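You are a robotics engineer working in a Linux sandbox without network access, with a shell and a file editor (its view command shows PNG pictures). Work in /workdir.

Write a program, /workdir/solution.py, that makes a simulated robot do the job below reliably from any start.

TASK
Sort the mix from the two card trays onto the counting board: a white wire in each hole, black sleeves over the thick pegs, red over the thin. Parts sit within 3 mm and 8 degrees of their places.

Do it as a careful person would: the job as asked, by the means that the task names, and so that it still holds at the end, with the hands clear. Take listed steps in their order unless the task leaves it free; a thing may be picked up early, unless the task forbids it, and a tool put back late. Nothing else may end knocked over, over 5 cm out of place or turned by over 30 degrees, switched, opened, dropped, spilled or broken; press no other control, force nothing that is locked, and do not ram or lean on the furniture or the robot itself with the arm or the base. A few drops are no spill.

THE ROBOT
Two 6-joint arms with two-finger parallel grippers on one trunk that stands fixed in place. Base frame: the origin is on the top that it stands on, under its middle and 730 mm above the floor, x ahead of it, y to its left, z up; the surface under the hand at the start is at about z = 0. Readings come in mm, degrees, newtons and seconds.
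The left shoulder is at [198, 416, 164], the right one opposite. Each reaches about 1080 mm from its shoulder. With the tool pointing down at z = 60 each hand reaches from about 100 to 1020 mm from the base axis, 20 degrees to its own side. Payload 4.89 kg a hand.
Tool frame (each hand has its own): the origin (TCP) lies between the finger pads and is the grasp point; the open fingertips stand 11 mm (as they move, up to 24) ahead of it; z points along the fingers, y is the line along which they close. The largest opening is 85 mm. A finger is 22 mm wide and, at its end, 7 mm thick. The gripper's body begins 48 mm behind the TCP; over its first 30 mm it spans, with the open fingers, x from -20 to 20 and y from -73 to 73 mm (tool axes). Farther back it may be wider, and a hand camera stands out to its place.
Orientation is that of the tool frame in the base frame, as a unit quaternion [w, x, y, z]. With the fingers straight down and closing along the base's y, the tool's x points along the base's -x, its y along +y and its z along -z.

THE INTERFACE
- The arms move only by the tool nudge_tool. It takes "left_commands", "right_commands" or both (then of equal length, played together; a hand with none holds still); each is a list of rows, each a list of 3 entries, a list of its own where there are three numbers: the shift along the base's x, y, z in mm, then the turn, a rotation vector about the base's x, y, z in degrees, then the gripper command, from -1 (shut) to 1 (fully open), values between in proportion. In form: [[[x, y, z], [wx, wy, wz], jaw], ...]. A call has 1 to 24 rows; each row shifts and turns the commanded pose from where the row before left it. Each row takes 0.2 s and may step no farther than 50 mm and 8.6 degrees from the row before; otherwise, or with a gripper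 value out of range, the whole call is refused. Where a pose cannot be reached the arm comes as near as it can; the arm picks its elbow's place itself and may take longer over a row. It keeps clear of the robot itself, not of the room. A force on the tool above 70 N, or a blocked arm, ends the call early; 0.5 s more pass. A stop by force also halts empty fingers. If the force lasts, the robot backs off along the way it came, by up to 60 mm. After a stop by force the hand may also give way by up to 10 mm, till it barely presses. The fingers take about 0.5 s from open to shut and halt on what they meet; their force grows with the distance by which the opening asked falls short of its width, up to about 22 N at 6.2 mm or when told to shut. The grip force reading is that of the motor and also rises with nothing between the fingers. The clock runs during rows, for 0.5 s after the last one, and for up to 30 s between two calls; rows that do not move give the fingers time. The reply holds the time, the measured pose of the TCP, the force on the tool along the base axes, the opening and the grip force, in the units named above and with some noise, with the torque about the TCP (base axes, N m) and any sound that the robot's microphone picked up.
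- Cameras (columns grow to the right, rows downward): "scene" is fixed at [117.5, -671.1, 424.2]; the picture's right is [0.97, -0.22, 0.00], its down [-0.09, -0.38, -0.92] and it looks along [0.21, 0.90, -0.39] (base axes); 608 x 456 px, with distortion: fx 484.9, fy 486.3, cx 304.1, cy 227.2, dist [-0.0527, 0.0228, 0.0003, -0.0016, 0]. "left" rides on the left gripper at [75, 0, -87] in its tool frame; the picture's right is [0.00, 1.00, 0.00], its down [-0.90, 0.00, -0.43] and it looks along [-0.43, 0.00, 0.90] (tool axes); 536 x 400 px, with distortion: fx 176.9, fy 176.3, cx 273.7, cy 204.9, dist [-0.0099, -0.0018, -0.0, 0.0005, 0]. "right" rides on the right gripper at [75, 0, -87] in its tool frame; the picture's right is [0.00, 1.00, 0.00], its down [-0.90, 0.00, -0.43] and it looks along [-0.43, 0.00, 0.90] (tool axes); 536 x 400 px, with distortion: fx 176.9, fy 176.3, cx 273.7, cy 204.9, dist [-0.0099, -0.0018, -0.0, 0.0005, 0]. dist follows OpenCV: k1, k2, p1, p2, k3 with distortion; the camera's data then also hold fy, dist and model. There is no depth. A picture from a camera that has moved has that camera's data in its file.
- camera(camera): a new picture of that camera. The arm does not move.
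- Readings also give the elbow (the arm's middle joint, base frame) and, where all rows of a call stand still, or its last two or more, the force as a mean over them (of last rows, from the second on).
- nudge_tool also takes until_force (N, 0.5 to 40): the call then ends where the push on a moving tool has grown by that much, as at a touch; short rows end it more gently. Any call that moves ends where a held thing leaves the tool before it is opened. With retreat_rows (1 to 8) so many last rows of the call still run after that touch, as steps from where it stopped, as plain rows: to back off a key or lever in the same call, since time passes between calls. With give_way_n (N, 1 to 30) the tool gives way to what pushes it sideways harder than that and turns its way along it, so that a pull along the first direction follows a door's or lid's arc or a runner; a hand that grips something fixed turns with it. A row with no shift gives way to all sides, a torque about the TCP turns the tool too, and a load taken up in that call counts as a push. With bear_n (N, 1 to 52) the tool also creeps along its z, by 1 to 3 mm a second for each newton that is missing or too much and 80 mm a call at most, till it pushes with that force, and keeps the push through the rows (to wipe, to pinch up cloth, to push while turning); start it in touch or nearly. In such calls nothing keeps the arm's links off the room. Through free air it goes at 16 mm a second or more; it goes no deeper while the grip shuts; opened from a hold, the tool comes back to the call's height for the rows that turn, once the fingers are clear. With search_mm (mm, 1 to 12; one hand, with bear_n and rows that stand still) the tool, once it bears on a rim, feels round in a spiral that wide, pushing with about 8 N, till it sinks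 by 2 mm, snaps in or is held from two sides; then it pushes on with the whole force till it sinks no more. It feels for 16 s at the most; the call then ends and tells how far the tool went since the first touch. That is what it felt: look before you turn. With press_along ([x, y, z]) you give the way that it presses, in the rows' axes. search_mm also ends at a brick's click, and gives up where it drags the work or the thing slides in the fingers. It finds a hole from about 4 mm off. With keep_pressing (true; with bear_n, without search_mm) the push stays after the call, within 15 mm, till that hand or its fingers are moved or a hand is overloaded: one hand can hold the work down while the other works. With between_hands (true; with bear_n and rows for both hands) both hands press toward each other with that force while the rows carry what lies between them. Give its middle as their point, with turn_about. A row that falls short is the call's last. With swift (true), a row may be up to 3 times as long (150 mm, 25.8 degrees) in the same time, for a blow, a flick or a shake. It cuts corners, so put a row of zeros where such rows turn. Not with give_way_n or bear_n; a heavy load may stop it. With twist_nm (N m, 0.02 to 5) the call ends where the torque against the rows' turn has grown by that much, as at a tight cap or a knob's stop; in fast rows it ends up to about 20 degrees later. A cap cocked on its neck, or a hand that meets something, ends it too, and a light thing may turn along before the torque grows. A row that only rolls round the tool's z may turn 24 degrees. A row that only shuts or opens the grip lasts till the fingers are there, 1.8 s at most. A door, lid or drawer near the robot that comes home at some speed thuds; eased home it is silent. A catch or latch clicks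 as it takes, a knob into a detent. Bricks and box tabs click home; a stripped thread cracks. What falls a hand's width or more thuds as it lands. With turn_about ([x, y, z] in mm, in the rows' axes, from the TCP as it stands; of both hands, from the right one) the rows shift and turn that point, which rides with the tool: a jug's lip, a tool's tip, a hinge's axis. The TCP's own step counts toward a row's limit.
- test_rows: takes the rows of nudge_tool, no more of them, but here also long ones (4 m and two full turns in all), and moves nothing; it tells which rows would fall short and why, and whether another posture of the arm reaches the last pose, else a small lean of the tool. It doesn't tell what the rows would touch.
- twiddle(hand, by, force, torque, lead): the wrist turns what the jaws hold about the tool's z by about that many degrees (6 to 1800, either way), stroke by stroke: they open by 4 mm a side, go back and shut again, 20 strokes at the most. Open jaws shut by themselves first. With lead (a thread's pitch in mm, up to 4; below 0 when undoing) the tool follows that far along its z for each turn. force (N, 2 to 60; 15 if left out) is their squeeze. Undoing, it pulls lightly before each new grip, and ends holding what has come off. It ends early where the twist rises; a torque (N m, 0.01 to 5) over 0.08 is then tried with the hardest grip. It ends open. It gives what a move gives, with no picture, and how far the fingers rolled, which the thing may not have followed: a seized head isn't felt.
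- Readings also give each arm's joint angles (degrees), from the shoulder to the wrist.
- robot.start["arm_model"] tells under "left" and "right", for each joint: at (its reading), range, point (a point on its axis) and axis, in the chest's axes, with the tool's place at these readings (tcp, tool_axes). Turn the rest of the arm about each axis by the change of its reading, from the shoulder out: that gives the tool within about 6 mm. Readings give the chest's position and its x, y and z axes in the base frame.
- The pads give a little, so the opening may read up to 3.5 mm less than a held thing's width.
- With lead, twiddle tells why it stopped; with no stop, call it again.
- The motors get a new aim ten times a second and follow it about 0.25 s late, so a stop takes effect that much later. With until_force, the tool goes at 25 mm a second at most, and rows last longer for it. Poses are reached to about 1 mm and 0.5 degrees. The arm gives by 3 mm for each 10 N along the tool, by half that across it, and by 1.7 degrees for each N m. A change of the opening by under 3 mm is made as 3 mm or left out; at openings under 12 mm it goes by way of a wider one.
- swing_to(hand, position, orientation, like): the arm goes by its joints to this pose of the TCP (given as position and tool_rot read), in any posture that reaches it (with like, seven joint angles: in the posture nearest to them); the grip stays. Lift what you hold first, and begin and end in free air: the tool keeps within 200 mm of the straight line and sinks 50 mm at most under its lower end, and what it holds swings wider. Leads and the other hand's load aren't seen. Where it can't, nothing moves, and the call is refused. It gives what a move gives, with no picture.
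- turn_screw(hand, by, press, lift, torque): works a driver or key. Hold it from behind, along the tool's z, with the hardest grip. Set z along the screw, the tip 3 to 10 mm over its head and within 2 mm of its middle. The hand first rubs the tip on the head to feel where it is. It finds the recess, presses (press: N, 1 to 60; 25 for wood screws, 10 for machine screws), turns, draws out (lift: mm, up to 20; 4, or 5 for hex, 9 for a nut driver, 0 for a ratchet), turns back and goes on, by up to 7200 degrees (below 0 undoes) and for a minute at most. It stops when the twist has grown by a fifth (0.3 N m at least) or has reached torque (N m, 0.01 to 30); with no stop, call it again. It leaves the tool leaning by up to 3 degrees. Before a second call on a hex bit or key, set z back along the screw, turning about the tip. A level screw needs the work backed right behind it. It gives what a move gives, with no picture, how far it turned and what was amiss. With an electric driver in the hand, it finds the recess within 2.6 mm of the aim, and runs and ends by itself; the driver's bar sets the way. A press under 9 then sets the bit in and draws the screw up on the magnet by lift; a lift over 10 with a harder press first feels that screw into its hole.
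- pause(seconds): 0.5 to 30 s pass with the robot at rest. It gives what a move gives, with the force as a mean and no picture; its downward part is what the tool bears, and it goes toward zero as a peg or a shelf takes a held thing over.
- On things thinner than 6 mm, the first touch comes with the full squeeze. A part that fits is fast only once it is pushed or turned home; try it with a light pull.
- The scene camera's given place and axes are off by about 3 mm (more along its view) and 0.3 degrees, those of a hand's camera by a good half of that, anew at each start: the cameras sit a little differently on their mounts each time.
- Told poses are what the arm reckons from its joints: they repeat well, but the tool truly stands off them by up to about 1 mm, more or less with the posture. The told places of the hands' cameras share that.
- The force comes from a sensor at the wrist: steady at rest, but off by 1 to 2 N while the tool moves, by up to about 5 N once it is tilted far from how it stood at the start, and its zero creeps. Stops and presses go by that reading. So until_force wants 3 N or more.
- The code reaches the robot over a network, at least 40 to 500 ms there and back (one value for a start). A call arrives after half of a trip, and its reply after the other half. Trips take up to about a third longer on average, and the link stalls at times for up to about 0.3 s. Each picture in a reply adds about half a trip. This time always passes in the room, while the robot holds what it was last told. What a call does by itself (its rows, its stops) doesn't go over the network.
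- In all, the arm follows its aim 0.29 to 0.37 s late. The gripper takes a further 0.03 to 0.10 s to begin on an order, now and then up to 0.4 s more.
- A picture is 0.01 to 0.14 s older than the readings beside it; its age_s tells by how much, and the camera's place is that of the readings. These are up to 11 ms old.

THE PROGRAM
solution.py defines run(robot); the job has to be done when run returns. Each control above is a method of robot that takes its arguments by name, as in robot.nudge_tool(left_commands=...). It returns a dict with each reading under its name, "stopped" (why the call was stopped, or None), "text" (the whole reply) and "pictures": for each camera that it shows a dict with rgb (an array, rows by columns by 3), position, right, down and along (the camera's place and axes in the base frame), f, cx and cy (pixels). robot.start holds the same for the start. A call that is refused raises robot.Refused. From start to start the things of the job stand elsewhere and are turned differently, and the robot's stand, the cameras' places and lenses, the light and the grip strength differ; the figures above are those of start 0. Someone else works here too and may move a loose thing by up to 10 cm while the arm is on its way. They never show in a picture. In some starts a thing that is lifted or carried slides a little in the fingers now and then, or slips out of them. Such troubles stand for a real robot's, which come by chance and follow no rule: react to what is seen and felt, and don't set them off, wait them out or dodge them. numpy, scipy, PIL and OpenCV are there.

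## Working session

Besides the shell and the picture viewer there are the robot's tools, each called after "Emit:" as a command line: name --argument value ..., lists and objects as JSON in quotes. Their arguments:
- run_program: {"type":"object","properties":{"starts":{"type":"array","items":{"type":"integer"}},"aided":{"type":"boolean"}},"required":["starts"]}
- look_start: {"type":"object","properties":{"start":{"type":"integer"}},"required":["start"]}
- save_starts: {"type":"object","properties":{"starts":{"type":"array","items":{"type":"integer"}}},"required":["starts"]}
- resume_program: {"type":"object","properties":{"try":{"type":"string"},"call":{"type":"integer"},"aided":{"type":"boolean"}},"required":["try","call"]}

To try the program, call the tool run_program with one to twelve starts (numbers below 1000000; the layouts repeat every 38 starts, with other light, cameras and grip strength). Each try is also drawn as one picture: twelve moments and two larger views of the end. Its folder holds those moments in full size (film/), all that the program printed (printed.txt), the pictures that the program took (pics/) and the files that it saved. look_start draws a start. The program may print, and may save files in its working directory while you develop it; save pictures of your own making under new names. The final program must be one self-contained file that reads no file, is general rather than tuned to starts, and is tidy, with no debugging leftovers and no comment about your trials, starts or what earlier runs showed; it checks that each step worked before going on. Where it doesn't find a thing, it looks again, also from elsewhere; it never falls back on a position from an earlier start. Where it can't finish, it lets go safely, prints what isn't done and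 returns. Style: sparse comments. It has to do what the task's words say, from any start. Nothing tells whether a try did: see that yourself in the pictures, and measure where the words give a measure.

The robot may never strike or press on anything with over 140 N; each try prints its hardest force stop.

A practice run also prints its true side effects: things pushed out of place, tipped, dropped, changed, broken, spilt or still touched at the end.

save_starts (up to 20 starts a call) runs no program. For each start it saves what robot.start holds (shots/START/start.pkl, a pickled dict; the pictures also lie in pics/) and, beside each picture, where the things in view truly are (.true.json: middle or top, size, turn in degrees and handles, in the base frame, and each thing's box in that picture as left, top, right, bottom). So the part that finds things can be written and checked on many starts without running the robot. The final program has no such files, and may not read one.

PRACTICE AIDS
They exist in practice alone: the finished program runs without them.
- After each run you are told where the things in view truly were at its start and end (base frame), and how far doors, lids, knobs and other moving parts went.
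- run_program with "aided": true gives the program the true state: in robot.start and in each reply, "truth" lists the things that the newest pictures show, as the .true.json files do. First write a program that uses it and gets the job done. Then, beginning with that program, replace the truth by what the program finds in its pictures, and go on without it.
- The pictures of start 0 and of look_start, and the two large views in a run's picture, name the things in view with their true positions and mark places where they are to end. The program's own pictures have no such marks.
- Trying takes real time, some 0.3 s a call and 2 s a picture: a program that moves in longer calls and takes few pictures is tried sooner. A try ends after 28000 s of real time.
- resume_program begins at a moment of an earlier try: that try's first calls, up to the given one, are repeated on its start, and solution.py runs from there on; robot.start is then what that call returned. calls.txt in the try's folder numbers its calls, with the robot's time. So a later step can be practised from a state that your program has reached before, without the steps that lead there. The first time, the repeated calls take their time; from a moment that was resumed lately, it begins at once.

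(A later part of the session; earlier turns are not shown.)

```bash
cd /workdir; cat src/f_job.py
```

```text
# ---------------------------------------------------------------- finding things

STATIONS = {"left": (360, 450, 540), "right": (230, 140, 50, -40, -130)}
OVERVIEW, CLOSE_UP = 260, 100


class Lookout:
    def __init__(self, room, hands):
        self.room, self.hands = room, hands

    def survey(self, x, height):
        """Find the board, the trays and what stands round them."""
        room, views, pairs = self.room, [], []
        for hand in self.hands:
            hand.asked = 85.0
            hand.shift(max(0.0, 400 - hand.pose.p[2]) * Z, step=45)
        for hand in self.hands:
            snaps = []
            for y in STATIONS[hand.side]:
                hand.travel(Pose(np.array([x, y, height], float), hand.home.R))
                snaps.append(hand.snap())
            if not hand.adjust_camera(snaps):
                raise Setback("the fingertips weren't found in the pictures")
            own = [hand.develop(*snap) for snap in snaps]
            views += own
            pairs += zip(own, own[1:])
        board, share = find_board(views)
        if share < 0.4:
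            raise Setback("the board wasn't found")
        room.board, room.trays = board, [tray for tray, _ in find_trays(views)[:2]]
        room.card = find_card(np.vstack([tall_points(*pair) for pair in pairs]), azimuth_of(board.R[:, 0]))
        room.map_clutter(views)
        for hand in self.hands:
            hand.grip(WIRE.opening)
        for tray in list(room.trays):
            self.scan(tray.p)
        if not all(any(np.linalg.norm(part.centre - tray.p) < 150 for part in room.loose) for tray in room.trays):
            raise Setback("a tray wasn't found")

    def look_down(self, point, height):
        """A picture of this point from straight above, or None if no hand gets there."""
        near = nearer_hand(self.hands, point)
        for hand in (near, near.other):
            for z, azimuth in product((height, height + 50), (0, 40, -40, 80, -80, 130, -130)):
                pose = Pose(point * [1, 1, 0] + z * Z + 55 * heading(azimuth), leaning(azimuth, 0))
                if in_range(inverse(hand.side, pose)):
                    hand.other.go_home()
                    if self.room.gap_along(hand, [pose], 20)[0] > TRAVEL_GAP:
                        with suppress(Setback):
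                            hand.travel(pose)
                            return hand.look()
        return None

    def scan(self, point, height=OVERVIEW):
        """Look at the bench round a point and note the trays and loose parts there."""
        room = self.room
        view = self.look_down(point, height)
        if view is None:
            return None
        reach = 0.65 * height
        corners = point[:2] - reach, point[:2] + reach
        if height > CLOSE_UP:
            self.follow_trays(view, point)
        found = [part for kind in KINDS for part in self.parts_in(view, kind, *corners)]
        if height == CLOSE_UP:
            found += self.wires_on_bench(view, *corners)
        room.loose = found + [
            old for old in room.loose
            if (np.any(abs(old.centre - point)[:2] > reach - 10) or not view.sees(old.centre[None])[0])
            and all(np.linalg.norm(old.centre - new.centre) > 12 for new in found)]
        return view

    def follow_trays(self, view, point):
        for i, known in enumerate(self.room.trays):
            if np.linalg.norm((known.p - point)[:2]) < 180:
                tray, share = fit_tray([view], known)
                for rival, rival_share in find_trays([view]):
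                    if np.linalg.norm(rival.p - known.p) < 160 and rival_share > share + 0.1:
                        tray, share = rival, rival_share
                if share > 0.4:
                    self.room.trays[i] = tray

    def parts_in(self, view, kind, low, high):
        room, eye, fits, parts = self.room, view.pose.p, [], []
        usual = (RAIL_TOP if kind is WIRE else TRAY_FLOOR) + kind.radius
        spots = spot_parts(view, kind, low, high, usual)
        if kind is not WIRE:
            upright = replace(kind, length=2 * kind.radius + 4)
            spots += [(centre, -Z) for centre, _ in spot_parts(view, upright, low, high, usual)]
        for centre, axis in spots:
            r, g, b = view.look(centre[None])[0][0]
            if kind is BLACK and b < 0.75 * r or kind is RED and g > 0.62 * r:
                continue
            part = Part(kind, centre, axis)
            for blur in (1.2, 1.2, 0.8):
                height = room.settle(kind, part.centre, part.axis).centre[2]
                centre = eye + (part.centre - eye) * (height - eye[2]) / (part.centre[2] - eye[2])
                part, contrast, explained = fit_loose(view, room.settle(kind, centre, part.axis), [blur])
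            if explained > (0.55 if kind is WIRE else 0.66) and contrast > 0.3:
                fits.append((explained - 0.05 * part.standing, part))
        for _, part in sorted(fits, key=lambda fit: -fit[0]):
            if all(np.linalg.norm(part.centre - p.centre) > kind.radius + 8 for p in parts):
                parts.append(part)
        seats = np.array([room.seated(slot).centre for slot in room.slots if slot.kind is kind])
        return [part for part in parts if np.linalg.norm(seats - part.centre, axis=1).min() > 3.5
                and not room.hides(np.linspace(part.centre, eye, 60))]

    def wires_on_bench(self, view, low, high):
        room = self.room
        wires = [Part(WIRE, *spot) for spot in spot_faint_wires(view, low, high)]
        return [wire for wire in wires if room.ground(wire.centre) == 0 and room.misses(wire) < 2
                and not room.hides(np.linspace(wire.centre, view.pose.p, 60), 12)]

    def inspect(self):
        """Look at the board from several sides and note which places are filled."""
        room, seen = self.room, set()
        for x, y in ((-10, -60), (-10, 60), (-40, 0)):
            view = self.scan(room.board([x, y, 0]), 190)
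            if view:
                board = refit_board(view, room.board)[0]
                seen |= {slot for slot in room.slots if is_seated(view, board, slot)}
        for slot in room.slots:
            slot.filled = slot in seen

    def search(self):
        """Scan one place after another: the trays, the board and the bench round them, then the bench from close by."""
        room = self.room
        known = [tray.p for tray in room.trays] + [room.board.p]
        for height, step, first in ((230, 200, known), (180, 150, known), (CLOSE_UP, 110, [])):
            grid = level_grid(MAP_LOW, MAP_HIGH, 0, step).reshape(-1, 3)
            away = np.linalg.norm(grid[:, None] - known, axis=2).min(1)
            for point in [*first, *grid[np.argsort(away)][np.sort(away) < 280]]:
                self.scan(point, height)
                yield True


# ---------------------------------------------------------------- choosing grasps

HOVER, FLOOR_GAP, WIRE_PRESS, ABOVE_MOUTH = 32.0, 0.7, 1.4, 14.0
PLACING_LEANS, CARRYING_LEANS = (34, 39, 28, 22), (25, -25, 12, -12, 0)


@dataclass
class Grasp:
    hand: Hand
    part: Part
    sign: int       # which end of the part is to go down
    lean: float     # of the fingers, from square to the part
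    twist: float
    hold: float     # of the pads' corner from the other end

    @property
    def axis(self):
        return self.sign * self.part.axis

    @property
    def azimuth(self):
        return azimuth_of(self.axis) * (not self.part.standing) + self.twist

    @property
    def opening(self):
        return self.part.kind.opening + 8 * self.part.faint

    @property
    def pitch(self):
        return self.lean + np.degrees(np.arcsin(self.axis[2]))

    def load(self, pose):
        """The part in tool axes once the fingers have shut on it at this pose."""
        centre, axis = pose.local(self.part.centre), self.axis @ pose.R
        aligned = unit(axis * [1, 0, 1])
        centre += (self.part.kind.length / 2 - self.hold) * (aligned - axis)
        return Part(self.part.kind, centre * [1, 0, 1], aligned)


class Planner:
    def __init__(self, room, hands):
        self.room, self.hands = room, hands

    def grasp_pose(self, grasp):
        part, kind, R = grasp.part, grasp.part.kind, leaning(grasp.azimuth, grasp.pitch)
        corner = (part.centre + (grasp.hold - kind.length / 2) * grasp.axis
                  + (kind.radius + 2.6) * unit(np.cross(R[:, 1], grasp.axis)))
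        pose = Pose(corner - R @ PAD_CORNERS[0], R)
        return pose.moved(max(0.0, FLOOR_GAP - self.floor_gap(grasp, pose)) * Z)

    def floor_gap(self, grasp, pose):
        return pose(PAD_CORNERS)[:, 2].min() - self.room.ground(grasp.part.centre)

    def viewpoint(self, grasp):
        """The pose from which the part shows ahead of the fingers."""
        back = 0.53 * max(0.0, PLACING_LEANS[0] - grasp.pitch) * heading(grasp.azimuth)
        return self.grasp_pose(grasp).moved(HOVER * Z + back)

    def grasp_gap(self, grasp):
        pose = self.grasp_pose(grasp)
        poses = [pose.moved(z * Z) for z in (max(0.0, 4 - self.floor_gap(grasp, pose)), 9, 18, HOVER)]
        return self.room.gap_along(grasp.hand, poses + [self.viewpoint(grasp)], grasp.opening, grasp.part)

    def grasps(self, part, leans):
        """Ways to take a part, the best first."""
        kind, rated = part.kind, []
        if part.standing:
            ways, holds = [(1, [twist]) for twist in range(0, 360, 15)], [kind.holds[0] - 4]
        else:
            ways, holds = [(sign, (0, 8, -8, 15, -15)) for sign in (1, -1)], kind.holds
        for hand, lean, (sign, twists) in product(self.hands, leans, ways):
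            if leans is CARRYING_LEANS:
                holds = [kind.length / 2 - 11 + np.clip(lean, -9, 11)]
            for twist, (rank, hold) in product(twists, enumerate(holds)):
                grasp = Grasp(hand, part, sign, lean, twist, hold)
                gap, strain = self.grasp_gap(grasp)
                if gap > 0:
                    awkward = 0.2 * (abs(abs(lean) - leans[0]) + abs(twist) * (not part.standing)) + 0.4 * rank
                    far = hand is not nearer_hand(self.hands, part.centre)
                    rated.append((awkward + 2 * max(0, 3.5 - gap) + strain + 8 * far, grasp))
                if gap > 3.5:
                    break
        return [grasp for _, grasp in sorted(rated, key=lambda pair: pair[0])]

    def place_pose(self, board, slot, load, azimuth, height):
        """The tool pose that holds the load upright with its lower end this high over the slot."""
        lean = np.degrees(np.arctan2(load.axis[2], -load.axis[0]))
        R = leaning(azimuth_of(board.R[:, 0]) + azimuth + 180, lean - 90)
        return Pose(board(slot.at(height)) - R @ load.tip, R)

    def hover_pose(self, slot, load, azimuth):
        return self.place_pose(self.room.board, slot, load, azimuth, slot.kind.mouth + ABOVE_MOUTH + 15)

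    def release_height(self, slot, load):
        """How low the load's end can go before it or the fingertips are nearly down."""
        overhang = ((PAD_CORNERS - load.tip) @ load.axis).max()
        return max(slot.kind.mouth - slot.kind.depth, (STRIP_TOP if slot.kind is WIRE else BOARD_TOP) + 3 + overhang)

    def retreat(self, pose):
        back = -unit(pose.R[:, 2] * [1, 1, 0])
        return [pose.moved(a * back + b * Z) for a, b in ((6, 4), (18, 12), (33, 21), (48, 30))]

    def placing_gap(self, hand, slot, load, azimuth):
        heights = np.linspace(slot.kind.mouth + ABOVE_MOUTH + 15, self.release_height(slot, load), 3)
        poses = [self.place_pose(self.room.board, slot, load, azimuth, height) for height in heights]
        return self.room.gap_along(hand, poses + self.retreat(poses[-1]), slot.kind.opening, slot)

    def placing(self, hand, load, start):
        """A slot for the load and the direction from which the hand can come to it, or None."""
        room, kind = self.room, load.kind
        slots = room.vacant(kind)[::-1 if hand.side == "left" else 1]
        share = max(1, sum(p.kind is kind and nearer_hand(self.hands, p.centre) is hand for p in room.loose)
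                    + (hand.load is not None))
        # Each hand fills its share of a row from the middle outward, so that it needn't reach over parts.
        for slot in sorted(slots[:share][::-1] + slots[share:], key=lambda slot: slot.misses // 2):
            rated = []
            for azimuth in range(-130, 131, 5):
                gap, strain = self.placing_gap(hand, slot, load, azimuth)
                if gap > WORK_GAP:
                    rated.append((abs(azimuth) / 60 + max(0, 5 - gap) + strain, azimuth))
            for _, azimuth in sorted(rated)[:8:4]:
                if room.route(hand, start, self.hover_pose(slot, load, azimuth), kind.opening, load):
                    return slot, azimuth
        return None

    def can_get_to(self, grasp):
        return self.room.route(grasp.hand, grasp.hand.pose, self.viewpoint(grasp), grasp.opening)

    def direct_grasps(self, part):
        """Grasps with which the part can go straight to its place."""
        if part.centre[2] - self.room.ground(part.centre) < 3:
            return
        for grasp in self.grasps(part, PLACING_LEANS)[:8]:
            pose = self.grasp_pose(grasp)
            if self.placing(grasp.hand, grasp.load(pose), pose.moved((HOVER + 8) * Z)) and self.can_get_to(grasp):
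                yield grasp

    def transfer(self, part):
        """A grasp, and the same for a place in a tray from where the part can go straight to the board; or None."""
        room, kind = self.room, part.kind
        grasps = [] if part.standing else list(islice(filter(self.can_get_to, self.grasps(part, CARRYING_LEANS)), 4))
        columns, yaws = ((0,), (0, 180, 25, -25, 155, -155)) if kind is WIRE else ((-62, 62), range(0, 360, 45))
        spots = [room.settle(kind, tray([x, y, 0]), tray.R @ heading(yaw))
                 for tray, x, y, yaw in product(room.trays, columns, (0, -60, 60), yaws)]
        for spot in sorted(spots, key=lambda spot: np.linalg.norm(spot.centre - part.centre)):
            if not room.misses(spot) and all(np.linalg.norm(spot.centre - p.centre) > 45 for p in room.loose):
                for grasp in grasps:
                    laid = replace(grasp, part=spot)
                    if self.grasp_gap(laid)[0] > 0:
                        if next(self.direct_grasps(spot), None):
                            return grasp, laid
                        break
        return None

    def choose(self, kind):
        """The next grasp and, if the part has to be laid elsewhere first, where."""
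        busy = max(self.hands, key=lambda hand: np.linalg.norm(hand.pose.p - hand.home.p))
        misses = self.room.misses
        parts = [part for part in self.room.loose if part.kind is kind and misses(part) < 6]
        parts.sort(key=lambda part: (misses(part), nearer_hand(self.hands, part.centre) is not busy))
        for part in parts:
            nearer_hand(self.hands, part.centre).other.go_home()
            transfer = misses(part) in (2, 4) and self.transfer(part)
            grasps = [] if transfer else list(islice(self.direct_grasps(part), 1 + misses(part)))
            if transfer or grasps:
                return transfer or (grasps[-1], None)
        for hand in self.hands:
            hand.go_home()
        return next(filter(None, map(self.transfer, parts)), None)


# ---------------------------------------------------------------- the job

HOPS = [r * heading(a) for r, step in ((2, 60), (4, 45)) for a in range(0, 360, step)]
PATIENCE = 60


class Job:
    def __init__(self, robot):
        self.room = Room()
        reading = dict(robot.start)
        self.hands = [Hand(robot, reading, self.room, side) for side in SIDES]
        self.hands[0].other, self.hands[1].other = self.hands[::-1]
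        self.lookout, self.planner = Lookout(self.room, self.hands), Planner(self.room, self.hands)
        self.search, self.setbacks = self.lookout.search(), 0

    def confirm(self, view, part):
        """Correct a part's place. The low view is good across the part; along it, the one from above was better."""
        seen, _, explained = fit_loose(view, part)
        along = (seen.centre - part.centre) @ part.axis
        centre = seen.centre - along * part.axis
        if explained < 0.42 or np.linalg.norm(centre - part.centre) > 8 or abs(along) > part.kind.length / 3:
            raise Setback(f"the {part.kind.name} isn't where it was")
        part.centre, part.axis = centre, seen.axis

    def pick(self, grasp):
        planner, hand, part, kind = self.planner, grasp.hand, grasp.part, grasp.part.kind
        hand.other.go_home()
        hand.asked = grasp.opening
        hand.travel(planner.viewpoint(grasp))
        if not part.faint:
            self.confirm(hand.look(), part)
        pose = planner.grasp_pose(grasp)
        way = line(hand.pose, pose.moved((HOVER - 6) * Z), 15)
        if planner.grasp_gap(grasp)[0] < -1 or not hand.reaches(way + line(way[-1], pose, 8)):
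            raise Setback(f"no room to take the {kind.name}")
        hand.play(way)
        if hand.play(line(hand.pose, pose.moved(3 * Z), 4), guard=4):
            raise Setback("the fingers met something")
        error = 0.0
        if planner.floor_gap(grasp, pose) < 1:
            touched = hand.play(line(hand.pose, pose.moved(-4 * Z), 0.6), guard=3)
            error = planner.floor_gap(grasp, hand.pose)
            if not touched or abs(error) > 2.5:
                raise Setback("the floor isn't where it should be")
            hand.shift((-WIRE_PRESS if kind is WIRE else FLOOR_GAP) * Z)
        elif hand.play(line(hand.pose, pose, 1), guard=4):
            raise Setback("the fingers met something")
        if not hand.take(kind):
            raise Setback(f"the fingers missed the {kind.name}")
        hand.load, hand.origin = grasp.load(hand.pose.moved(-error * Z)), hand.pose
        self.room.loose.remove(part)
        self.search = self.lookout.search()
        hand.play([hand.pose.moved(z * Z) for z in (2, 6, 14, 24, HOVER + 8)])

    def lay(self, hand, pose):
        hand.travel(pose.moved((HOVER + 8) * Z), rest=1)
        if not hand.play(line(hand.pose, pose.moved(8 * Z), 4), guard=3):
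            hand.play(line(hand.pose, pose, 1), guard=3)
        hand.let_go()
        hand.shift(HOVER * Z, step=8)

    def check_load(self, hand, view):
        kind = hand.load.kind
        load = hand.holds(kind) and hand.load if kind is WIRE else gauge(view, hand.pose, hand.load)
        if not load:
            raise Setback(f"the {kind.name} isn't in the fingers as it was")
        hand.load = load

    def insert(self, hand, mouth, goal):
        """Lower the load into a hole or over a peg, following their chamfers. Tells whether it met nothing."""
        tip, aim, hops = hand.load.tip, mouth, iter(HOPS)

        def depth():
            return mouth[2] - hand.pose(tip)[2]

        for attempt in range(14 if hand.load.kind is WIRE else 3):
            hand.trim(tip, aim)
            hand.play([], rest=3)
            unloaded = hand.force
            if not (hand.shift((depth() - 5) * Z, 0.6, guard=6) or hand.shift((depth() - goal) * Z, 1.2, guard=6)):
                return attempt == 0
            for _ in range(round(goal) + 5):
                hand.shift(-Z, rest=3)
                push = hand.force - unloaded
                if push[2] > 3.5 or depth() > goal - 0.5:
                    break
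            if depth() > 0.6 * goal:
                return False
            if np.linalg.norm(push[:2]) > 0.7:
                aim = hand.pose(tip) + 0.8 * unit(push * [1, 1, 0])
            else:
                aim = mouth + next(hops)
            hand.shift((max(depth(), 0) + 3.5) * Z)
        raise Setback(f"the {hand.load.kind.name} didn't go in")

    def approach(self, hand):
        """Bring the load over a vacant place. Returns that, the hand's direction and the board as seen from there."""
        room, planner, kind = self.room, self.planner, hand.load.kind
        for _ in range(5):
            placing = planner.placing(hand, hand.load, hand.pose)
            if placing is None:
                break
            slot, azimuth = placing
            hover = planner.hover_pose(slot, hand.load, azimuth)
            try:
                hand.travel(hover, rest=0)
                hand.play(line(hand.pose, hover.moved(-15 * Z), 5), rest=2)
            except Slip:
                if hand.holds(kind):
                    continue
                raise
            view = hand.look()
            self.check_load(hand, view)
            board, share = refit_board(view, room.board)
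            if share < 0.4:
                slot.misses += 1
                raise Setback("the board isn't where it was")
            if planner.placing_gap(hand, slot, hand.load, azimuth)[0] > -1:
                return slot, azimuth, board
            hand.shift(15 * Z)
        raise Setback(f"no way to a place for the {kind.name}")

    def place(self, hand):
        planner, kind = self.planner, hand.load.kind
        slot, azimuth, board = self.approach(hand)
        slot.misses += 1
        goal = kind.mouth - planner.release_height(slot, hand.load)
        if goal < 6:
            raise Setback(f"the {kind.name} sits badly in the fingers")
        if hand.play(line(hand.pose, planner.place_pose(board, slot, hand.load, azimuth, kind.mouth + 4), 5), 1, guard=5):
            raise Setback(f"the {kind.name} met something")
        mouth = board(slot.at(kind.mouth))
        smooth = False
        with suppress(Slip):
            smooth = self.insert(hand, mouth, goal)
        if kind is BLACK or not smooth:
            self.check_load(hand, hand.look())
        miss = hand.pose(hand.load.tip) - mouth
        if miss[2] > -3 or kind is not WIRE and np.linalg.norm(miss[:2]) > 0.4 * kind.radius + 1.5:
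            raise Setback(f"the {kind.name} isn't in its place")
        hand.let_go()
        slot.filled = True
        hand.play(planner.retreat(hand.pose), rest=2)
        view = hand.look()
        if not is_seated(view, refit_board(view, board)[0], slot):
            raise Setback(f"the {kind.name} doesn't show in its place")

    def recover(self, hand, part):
        """Lay down what the hand still holds, get clear and look at how things stand."""
        where = hand.pose.p
        for _ in range(5):
            with suppress(Setback):
                if hand.load and not hand.holds(hand.load.kind):
                    hand.load, where = None, hand.pose.p
                if hand.pose.p[2] < self.room.ground(hand.pose.p) + 50:
                    hand.shift(30 * Z, step=6)
                if hand.load:
                    self.lay(hand, hand.origin)
                break
        else:
            raise Setback(f"the {hand.side} hand is stuck")
        self.room.missed.append(replace(part))
        if part not in self.room.loose:
            self.room.loose.append(part)
        if np.linalg.norm((where - self.room.board.p)[:2]) < 180:
            self.lookout.inspect()
        elif np.linalg.norm(where - part.centre) > 100:
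            self.lookout.scan(where)
        self.lookout.scan(part.centre, CLOSE_UP if part.faint else OVERVIEW)

    def move(self, grasp, laid):
        hand = grasp.hand
        try:
            self.pick(grasp)
            if laid:
                self.lay(hand, self.planner.grasp_pose(laid))
                self.room.loose.append(laid.part)
                self.lookout.scan(laid.part.centre)
            else:
                self.place(hand)
        except Setback as setback:
            print(f"Trying again: {setback}.")
            self.setbacks += 1
            self.recover(hand, grasp.part)

    def fill(self, kind):
        while self.room.vacant(kind) and self.setbacks < PATIENCE:
            plan = self.planner.choose(kind)
            if plan:
                self.move(*plan)
            elif not next(self.search, False):
                return

    def work(self):
        for x, height in ((345, 400), (325, 430), (365, 380)):
            try:
                self.lookout.survey(x, height)
                break
            except Setback as setback:
                print(f"Looking again: {setback}.")
        if self.room.clutter is None:
            raise Setback("the work wasn't found")
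        for _ in range(3):
            for kind in KINDS:
                self.fill(kind)
            self.lookout.inspect()
            if not any(map(self.room.vacant, KINDS)):
                return

    def finish(self):
        for hand in self.hands:
            with suppress(Setback):
                if hand.load:
                    hand.shift(-(hand.pose.p[2] - 10) * Z, step=4, guard=4)
                    hand.let_go()
                    hand.shift(60 * Z)
            with suppress(Setback):
                hand.go_home()
        missing = [f"{len(slots)} x {kind.name}" for kind in KINDS if (slots := self.room.vacant(kind))]
        print(f"Not done: {', '.join(missing)} not in place." if missing else "All parts are in place.")


def run(robot):
    job = Job(robot)
    try:
        job.work()
    except Setback as setback:
        print(f"Giving up: {setback}.")
    job.finish()
```

```bash
cd /workdir; cat src/d_room.py src/e_hand.py
```

```text
# ---------------------------------------------------------------- the room and ways through it

SAFE_HEIGHT, WALL = 290.0, 395.0
MAP_LOW, MAP_HIGH, MAP_STEP = np.array([-100.0, -700.0]), np.array([1000.0, 1100.0]), 10.0
TRUNK = np.array([(0, 0, z, 55) for z in (0, 25, 50)]
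                 + [(x, y, 96, 20) for x in np.linspace(-105, 65, 9) for y in (-20, 0, 20)]
                 + [(-5 - 0.22 * z, 0, 100 + z, 22) for z in range(0, 300, 25)], float)
WORK_GAP, TRAVEL_GAP = 1.0, 12.0


def box(frame, low, high):
    return Pose(frame(np.add(low, high) / 2), frame.R), np.subtract(high, low) / 2


def part_box(part):
    across = unit(np.cross(part.axis, X if abs(part.axis[2]) > 0.7 else Z))
    axes = np.stack([part.axis, across, np.cross(part.axis, across)], 1)
    return Pose(part.centre, axes), np.array([part.kind.length / 2, part.kind.radius, part.kind.radius])


def box_distance(boxes, points):
    centres, axes, halves = (np.array(a) for a in zip(*[(f.p, f.R, half) for f, half in boxes]))
    local = (points @ np.hstack(axes)).reshape(points.shape[:-1] + (-1, 3)) - np.einsum("bi,bij->bj", centres, axes)
    excess = abs(local) - halves
    return (np.linalg.norm(excess.clip(0), axis=-1) + excess.max(-1).clip(None, 0)).min(-1)


def sphere_gap(centres, radii, others, other_radii):
    return (np.linalg.norm(centres[:, :, None] - others[..., None, :, :], axis=-1)
            - radii[:, None] - other_radii).min((1, 2))


def arm_spheres(side, q, width):
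    """Centres (per row of q) and radii of the spheres of an arm, followed by those of its hand."""
    places, axes, centres = forward(side, q)
    hand = hand_spheres(width)
    centres = np.concatenate([centres, hand[:, :3] @ axes.transpose(0, 2, 1) + places[:, None]], 1)
    return centres, np.r_[TUBE_RADII, hand[:, 3]]


@dataclass(eq=False)
class Slot:
    kind: Kind
    y: float
    filled: bool = False
    misses: int = 0

    def at(self, height):
        return np.array([self.kind.row, self.y, height])


class Room:
    """What is known of the bench."""

    def __init__(self):
        self.board, self.card, self.clutter = None, None, None
        self.trays, self.loose, self.missed = [], [], []
        self.slots = [Slot(kind, 42.0 * (i - (kind.count - 1) / 2)) for kind in KINDS for i in range(kind.count)]

    def seated(self, slot):
        return Part(slot.kind, self.board(slot.at(BOARD_TOP + slot.kind.length / 2)), -Z)

    def misses(self, part):
        """How often taking a part from about here has gone wrong."""
        return sum(p.kind is part.kind and np.linalg.norm(p.centre - part.centre) < 20 for p in self.missed)

    def vacant(self, kind):
        return [slot for slot in self.slots if slot.kind is kind and not slot.filled]

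    def heights(self, points):
        """Of the board, the trays or the bench under these points."""
        x, y, _ = self.board.local(points).T
        heights = ((abs(x) < BOARD_HALF[0]) & (abs(y) < BOARD_HALF[1])) * np.where(x > STRIP_FRONT, STRIP_TOP, BOARD_TOP)
        for tray in self.trays:
            x, y, _ = abs(tray.local(points)).T
            outside = np.maximum(x - TRAY_HALF[0], y - TRAY_HALF[1])
            rail = (abs(x - RAIL_OFFSET) < RAIL_HALF[0]) & (y < RAIL_HALF[1])
            heights = np.select([outside > 0, outside > -2, rail], [heights, TRAY_RIM, RAIL_TOP], TRAY_FLOOR)
        return heights

    def ground(self, point):
        return float(np.median(self.heights(point + 10 * turn(np.arange(0, 360, 24)[:, None] * Z)[:, :, 0])))

    def settle(self, kind, centre, axis):
        """A part as it would rest along this line: standing, lying, across rails or propped on an edge."""
        spot = centre * [1, 1, 0]
        if abs(axis[2]) > 0.9:
            return Part(kind, spot + (self.ground(spot) + kind.length / 2) * Z, -Z)
        level = unit(axis * [1, 1, 0])
        stations, slopes = np.linspace(-1, 1, 31) * (kind.length / 2 - 2), np.linspace(-0.6, 0.6, 61)
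        rests = (self.heights(spot + np.outer(stations, level)) - np.outer(slopes, stations)).max(1)
        best = (rests + abs(slopes)).argmin()
        return Part(kind, spot + (rests[best] + kind.radius) * Z, unit(level + slopes[best] * Z))

    def hides(self, sight, margin=2):
        """Whether a line of sight passes the card or a part that stands on the board."""
        boxes = self.card_boxes() + [part_box(self.seated(slot)) for slot in self.slots if slot.filled]
        return bool(boxes) and box_distance(boxes, sight).min() < margin

    def card_boxes(self):
        if not self.card:
            return []
        foot, half = self.card
        face = foot @ Pose(0 * Z, turn(CARD_LEAN * Y))
        return [box(face, [-5, -half, 0], [40, half, CARD_HEIGHT / np.cos(np.radians(CARD_LEAN))]),
                box(foot, [90, -half, 0], [CARD_DEPTH, half, 0.75 * CARD_HEIGHT])]

    def boxes(self, skip=None):
        if self.clutter is None:
            return [box(flat(0, 0, 0), [280, -900, 0], [1200, 1200, SAFE_HEIGHT])]
        x, y = BOARD_HALF
        boxes = [box(self.board, [-x, -y, 0], [x, y, BOARD_TOP]),
                 box(self.board, [STRIP_FRONT, -y, 0], [x, y, STRIP_TOP]),
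                 box(self.board, [WALL, -2000, 0], [WALL + 500, 2000, 2000])]
        for slot in self.slots:
            if slot.filled and slot is not skip:
                boxes.append(part_box(self.seated(slot)))
            elif slot.kind is not WIRE and slot is not skip:
                r = slot.kind.radius / 2 * (X + Y)
                boxes.append(box(self.board, slot.at(0) - r, slot.at(slot.kind.mouth) + r))
        x, y = TRAY_HALF + 2
        for tray in self.trays:
            boxes.append(box(tray, [-x, -y, 0], [x, y, TRAY_FLOOR]))
            for s in (-1, 1):
                boxes += [(Pose(tray([s * (x - 3), 0, 0]), tray.R), [3, y, TRAY_RIM + 1]),
                          (Pose(tray([0, s * (y - 3), 0]), tray.R), [x, 3, TRAY_RIM + 1]),
                          (Pose(tray([s * RAIL_OFFSET, 0, 0]), tray.R), [*RAIL_HALF, RAIL_TOP])]
        return boxes + self.card_boxes() + [part_box(part) for part in self.loose if part is not skip]

    def map_clutter(self, views):
        """Take all that isn't bare bench or a known thing for something tall."""
        grid = level_grid(MAP_LOW, MAP_HIGH, 0, MAP_STEP)
        self.clutter = np.full(grid.shape[:2], 1e3)
        unknown = never_bare(views, grid) & (box_distance(self.boxes(), grid) > 35)
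        unknown = ndimage.binary_opening(unknown, np.ones((4, 4)))
        if unknown.any():
            self.clutter = (ndimage.distance_transform_edt(~unknown) - 1) * MAP_STEP

    def distance(self, points, skip=None):
        gap = np.minimum(box_distance(self.boxes(skip), points), points[..., 2])
        if self.clutter is not None:
            cells = np.moveaxis((points[..., :2] - MAP_LOW) / MAP_STEP, -1, 0)
            beside = ndimage.map_coordinates(self.clutter, cells, order=1, mode="nearest")
            gap = np.minimum(gap, np.maximum(beside, points[..., 2] - SAFE_HEIGHT))
        return gap

    def clearance(self, hand, q, width, skip=None, load=None):
        """For each row of joint angles: the least gap to the room, and to spare from the robot itself."""
        centres, radii = arm_spheres(hand.side, q, width)
        tube = np.r_[TUBE, np.full(len(radii) - len(TUBE), 8)]
        padded = radii + np.where(radii > 30, 10, np.where(radii > 10, 3, 0))
        padded[:len(TUBE)] = TUBE_RADII + TUBE_MARGINS
        moving = tube > 1
        gap = (self.distance(centres[:, moving], skip) - padded[moving]).min(1)
        if load is not None:
            places, axes, _ = forward(hand.side, q)
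            points = load.centre + np.outer(np.linspace(-0.5, 0.5, 7), load.axis * load.kind.length)
            points = points @ axes.transpose(0, 2, 1) + places[:, None]
            gap = np.minimum(gap, self.distance(points, skip).min(1) - load.kind.radius)
        coarse = radii > 3
        far, grip = coarse & (tube > 5), coarse & (tube == 8)
        body = np.r_[TRUNK, hand.other.spheres()]
        own = [sphere_gap(centres[:, far], radii[far], centres[:, tube < 3], radii[tube < 3]) - 36,
               sphere_gap(centres[:, grip], radii[grip], centres[:, tube == 4], radii[tube == 4]) - 30,
               sphere_gap(centres[:, coarse], radii[coarse], body[:, :3], body[:, 3]) - 30]
        return gap, np.min(own, axis=0)

    def gap_along(self, hand, poses, width, skip=None):
        """The least gap over these tool poses (far below 0 if out of reach), and how strained the arm is there."""
        q = []
        for pose in poses:
            q.append(inverse(hand.side, pose))
            if not in_range(q[-1]):
                return -1e3, 0.0
        q = np.array(q)
        gap, spare = self.clearance(hand, q, width, skip)
        slack = np.degrees(np.minimum(q - JOINT_RANGE[0], JOINT_RANGE[1] - q).min(0))
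        strain = 0.1 * max(0, 15 - spare.min()) + 0.15 * (np.array([10, 10, 10, 10, 25, 15]) - slack).clip(0).sum()
        return (gap.min() if spare.min() > 0 else -1e3), strain

    def route(self, hand, start, goal, width, load=None):
        """Joint angles of a clear way between two tool poses, with the gap at each; or None."""
        side = hand.side
        first, last = inverse(side, start), inverse(side, goal)
        if first is None or not in_range(last):
            return None
        gap, spare = self.clearance(hand, np.array([first, last]), width, load=load)
        if gap[1] < 0 or spare[1] < -1:
            return None

        def clear(*corners):
            if not all(q is first or in_range(q) for q in corners):
                return False
            path = joint_path(side, corners)
            for q in (path[::5], path):
                away = np.linalg.norm(forward(side, q)[0][:, None] - [start.p, goal.p], axis=2)
                gaps, spares = self.clearance(hand, q, width, load=load)
                if np.any(gaps < (gap + 0.15 * away - 1).min(1).clip(None, TRAVEL_GAP)) \
                        or spares.min() < min(spare.min(), 0) - 3:
                    return False
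            return True

        plain = ([first, *(inverse(side, end.moved(height * Z)) for end in (start, goal) if height), last]
                 for height in (0, 30, 70, 130, 200))
        corners = next((c for c in plain if clear(*c)), None) or explore(first, last, inverse(side, hand.home), clear)
        if corners is None:
            return None
        path = joint_path(side, corners)
        return path, self.clearance(hand, path, width, load=load)[0]


def explore(first, last, home, clear, rng=np.random.default_rng(0)):
    """Grow random trees of joint angles from both ends until they meet; the corners of the way, or None."""
    def nearest(tree, q):
        return min(tree, key=lambda chain: np.linalg.norm((chain[-1] - q) * [1, 1, 1, 0.5, 0.5, 0.25]))

    trees = [[first]], [[last]]
    for i in range(300):
        own, other = trees[i % 2], trees[1 - i % 2]
        target = rng.dirichlet([1, 1, 1]) @ [first, last, home] + rng.normal(size=6) * [0.3, 0.3, 0.3, 0.5, 0.5, 0.8]
        chain = nearest(own, target)
        new = chain[-1] + (target - chain[-1]) * rng.choice([0.15, 0.4, 1])
        if clear(chain[-1], new):
            own.append(chain + [new])
            if clear(new, nearest(other, new)[-1]):
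                rest = (own[-1] + nearest(other, new)[::-1])[::-1 if i % 2 else 1]
                corners = [rest.pop(0)]
                while rest:
                    skipped = next((k for k in range(len(rest) - 1, 0, -1) if clear(corners[-1], rest[k])), 0)
                    corners, rest = corners + [rest[skipped]], rest[skipped + 1:]
                return corners
    return None


def joint_path(side, corners):
    """Joint angles through the corners, in steps of at most a third of what one row can take."""
    path = [corners[0]]
    for a, b in zip(corners, corners[1:]):
        places, axes, _ = forward(side, np.linspace(a, b, 21))
        shift = np.linalg.norm(np.diff(places, axis=0), axis=1).max()
        angle = np.linalg.norm(turn_between(axes[:-1], axes[1:]), axis=1).max()
        path += list(np.linspace(a, b, 2 + int(20 * max(shift / 13, angle / 2.7)))[1:])


# ---------------------------------------------------------------- moving a hand

HOMES = {"left": (345, 540, 420), "right": (290, -250, 420)}


class Setback(Exception):
    """A step didn't work; the job looks again and goes on."""


class Slip(Setback):
    """What was held has left the fingers, or moved far in them."""


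class Hand:
    def __init__(self, robot, reading, room, side):
        self.robot, self.reading, self.room, self.side = robot, reading, room, side
        self.other = None
        self.home = Pose(np.array(HOMES[side], float), leaning(0, 0))
        self.asked = 85.0
        self.load, self.origin = None, None
        self.balance = 1.0
        picture = robot.start["pictures"][side]
        axes = Rotation.from_matrix(np.array([picture[k] for k in ("right", "down", "along")]).T).as_matrix()
        self.mount = self.pose.inverse() @ Pose(np.array(picture["position"], float), axes)

    @property
    def pose(self):
        rotation = Rotation.from_quat(np.roll(self.reading[self.side + "_tool_rot"], -1))
        return Pose(np.array(self.reading[self.side + "_position"], float), rotation.as_matrix())

    @property
    def width(self):
        return self.reading[self.side + "_gripper_width"]

    @property
    def grip_force(self):
        return self.reading[self.side + "_grip_force"]

    @property
    def force(self):
        return np.array(self.reading[self.side + "_force"], float)

    def spheres(self):
        joints = np.radians(np.delete(self.reading[self.side + "_joint angles"], 2))
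        q = inverse(self.side, self.pose)
        centres, radii = arm_spheres(self.side, joints if q is None else q, self.width)
        return np.c_[centres[0], radii][radii > 3]

    def rows(self, poses, rest=0):
        jaw = float(np.clip(self.asked / 42.5 - 1, -1, 1))
        steps = [[(b.p - a.p).tolist(), turn_between(a.R, b.R).tolist(), jaw]
                 for a, b in zip([self.pose, *poses], poses)]
        return steps + [[[0, 0, 0], [0, 0, 0], jaw]] * rest

    def play(self, poses, rest=0, guard=None):
        """Go through the poses. With a guard (N), stop at a touch and tell whether there was one."""
        rows = self.rows(poses, rest)
        options = {"until_force": guard} if guard else {}
        for i in range(0, len(rows), 24):
            try:
                self.reading.update(self.robot.nudge_tool(**{self.side + "_commands": rows[i:i + 24]}, **options))
            except self.robot.Refused as refusal:
                raise Setback(f"the {self.side} hand's move was refused") from refusal
            stopped = self.reading["stopped"]
            if stopped and "left the tool" in stopped:
                raise Slip(f"something slipped in the {self.side} hand")
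            if stopped and guard and "force" in stopped:
                return True
            if stopped:
                raise Setback(f"{self.side} hand {stopped}")
        if poses and (np.linalg.norm(self.pose.p - poses[-1].p) > 5
                      or np.linalg.norm(turn_between(self.pose.R, poses[-1].R)) > 3):
            raise Setback(f"the {self.side} hand fell short")
        return False

    def grip(self, width):
        self.asked = width
        for _ in range(3):
            with suppress(Slip):
                self.play([], rest=4)
                break

    def holds(self, kind):
        if kind is BLACK:
            return self.grip_force > 0.5 and self.width < 2 * kind.radius + 1.2
        return max(2 * kind.radius - 2.5, 1.8) < self.width < 2 * kind.radius + 1.2

    def take(self, kind):
        """Shut on a part and tell whether it is held. A slack, flattened or wedged sleeve is gripped anew."""
        for attempt, easing in enumerate((1, 1.04, 1.04, 1, 1)):
            unloaded = self.force[2]
            self.grip(easing * kind.squeeze)
            held = self.holds(kind) and self.grip_force > 0.9
            flattened = self.width < kind.squeeze and attempt < 3
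            wedged = kind is RED and self.force[2] - unloaded > 0.7 + attempt
            if held and not flattened and not wedged:
                return True
            self.grip(kind.opening)
            if not held and kind is not BLACK:
                break
        return False

    def let_go(self):
        self.grip(self.load.kind.opening)
        self.load = None

    def shift(self, way, step=25, **options):
        return self.play(line(self.pose, self.pose.moved(way), step), **options)

    def trim(self, point, aim):
        """Bring a point of the tool over the aim. The arm takes whole millimetres and half degrees."""
        for _ in range(3):
            pose = self.pose
            miss = (aim - pose(point)) * [1, 1, 0]
            if np.linalg.norm(miss) < 0.3:
                break
            shift = np.round(0.85 * miss)
            tilt = np.degrees(np.cross(Z, miss - shift) / (pose.R @ point)[2])
            self.play([pose.nudged(np.r_[shift, np.round(2 * tilt).clip(-1, 1) / 2])], rest=1)

    def reaches(self, poses):
        answer = self.robot.test_rows(**{self.side + "_commands": self.rows(poses)})
        return "fall short" not in answer["text"]

    def travel(self, goal, rest=2):
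        route = self.room.route(self, self.pose, goal, max(self.width, self.asked), self.load)
        if route is None:
            raise Setback(f"no clear way for the {self.side} hand")
        (path, gaps), poses, i = route, [], 0
        places, axes, _ = forward(self.side, path)
        while (i := i + int(np.clip(gaps[i:i + 4].min() / 8, 1, 3))) < len(path) - 1:
            poses.append(Pose(places[i], axes[i]))
        self.play(poses + [goal], rest)

    def go_home(self):
        if np.linalg.norm(self.pose.p - self.home.p) > 20:
            self.travel(self.home, rest=0)

    def snap(self):
        picture = self.robot.camera(camera=self.side)["pictures"][self.side]
        body = np.r_[TRUNK, self.other.spheres(), self.spheres()[:len(TUBE)][TUBE < 5]]
        return picture, self.pose, self.width, body

    def develop(self, picture, pose, width, body):
        view = View(picture, pose @ self.mount, width, self.balance)
        view.hide(body)
        return view

    def look(self):
        return self.develop(*self.snap())

    def adjust_camera(self, snaps):
        """Find the camera's true place and its colour cast from pictures taken with open fingers."""
        mount, share = calibrate([View(picture, self.mount, width) for picture, _, width, _ in snaps], snaps[0][2])
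        if share > 0.6:
            self.mount = mount
        self.balance = self.balance * white_balance([self.develop(*snap) for snap in snaps])
        return share > 0.6


def nearer_hand(hands, point):
    return min(hands, key=lambda hand: np.linalg.norm(point - SHOULDER * MIRROR[hand.side]))


def line(start, end, step):
    """Poses from start (left out) to end."""
    rotation = turn_between(start.R, end.R)
    count = int(max(np.linalg.norm(end.p - start.p) / step, np.linalg.norm(rotation) / 6) + 0.999) or 1
    return [start.nudged(np.r_[end.p - start.p, rotation] * (i + 1) / count) for i in range(count)]
```

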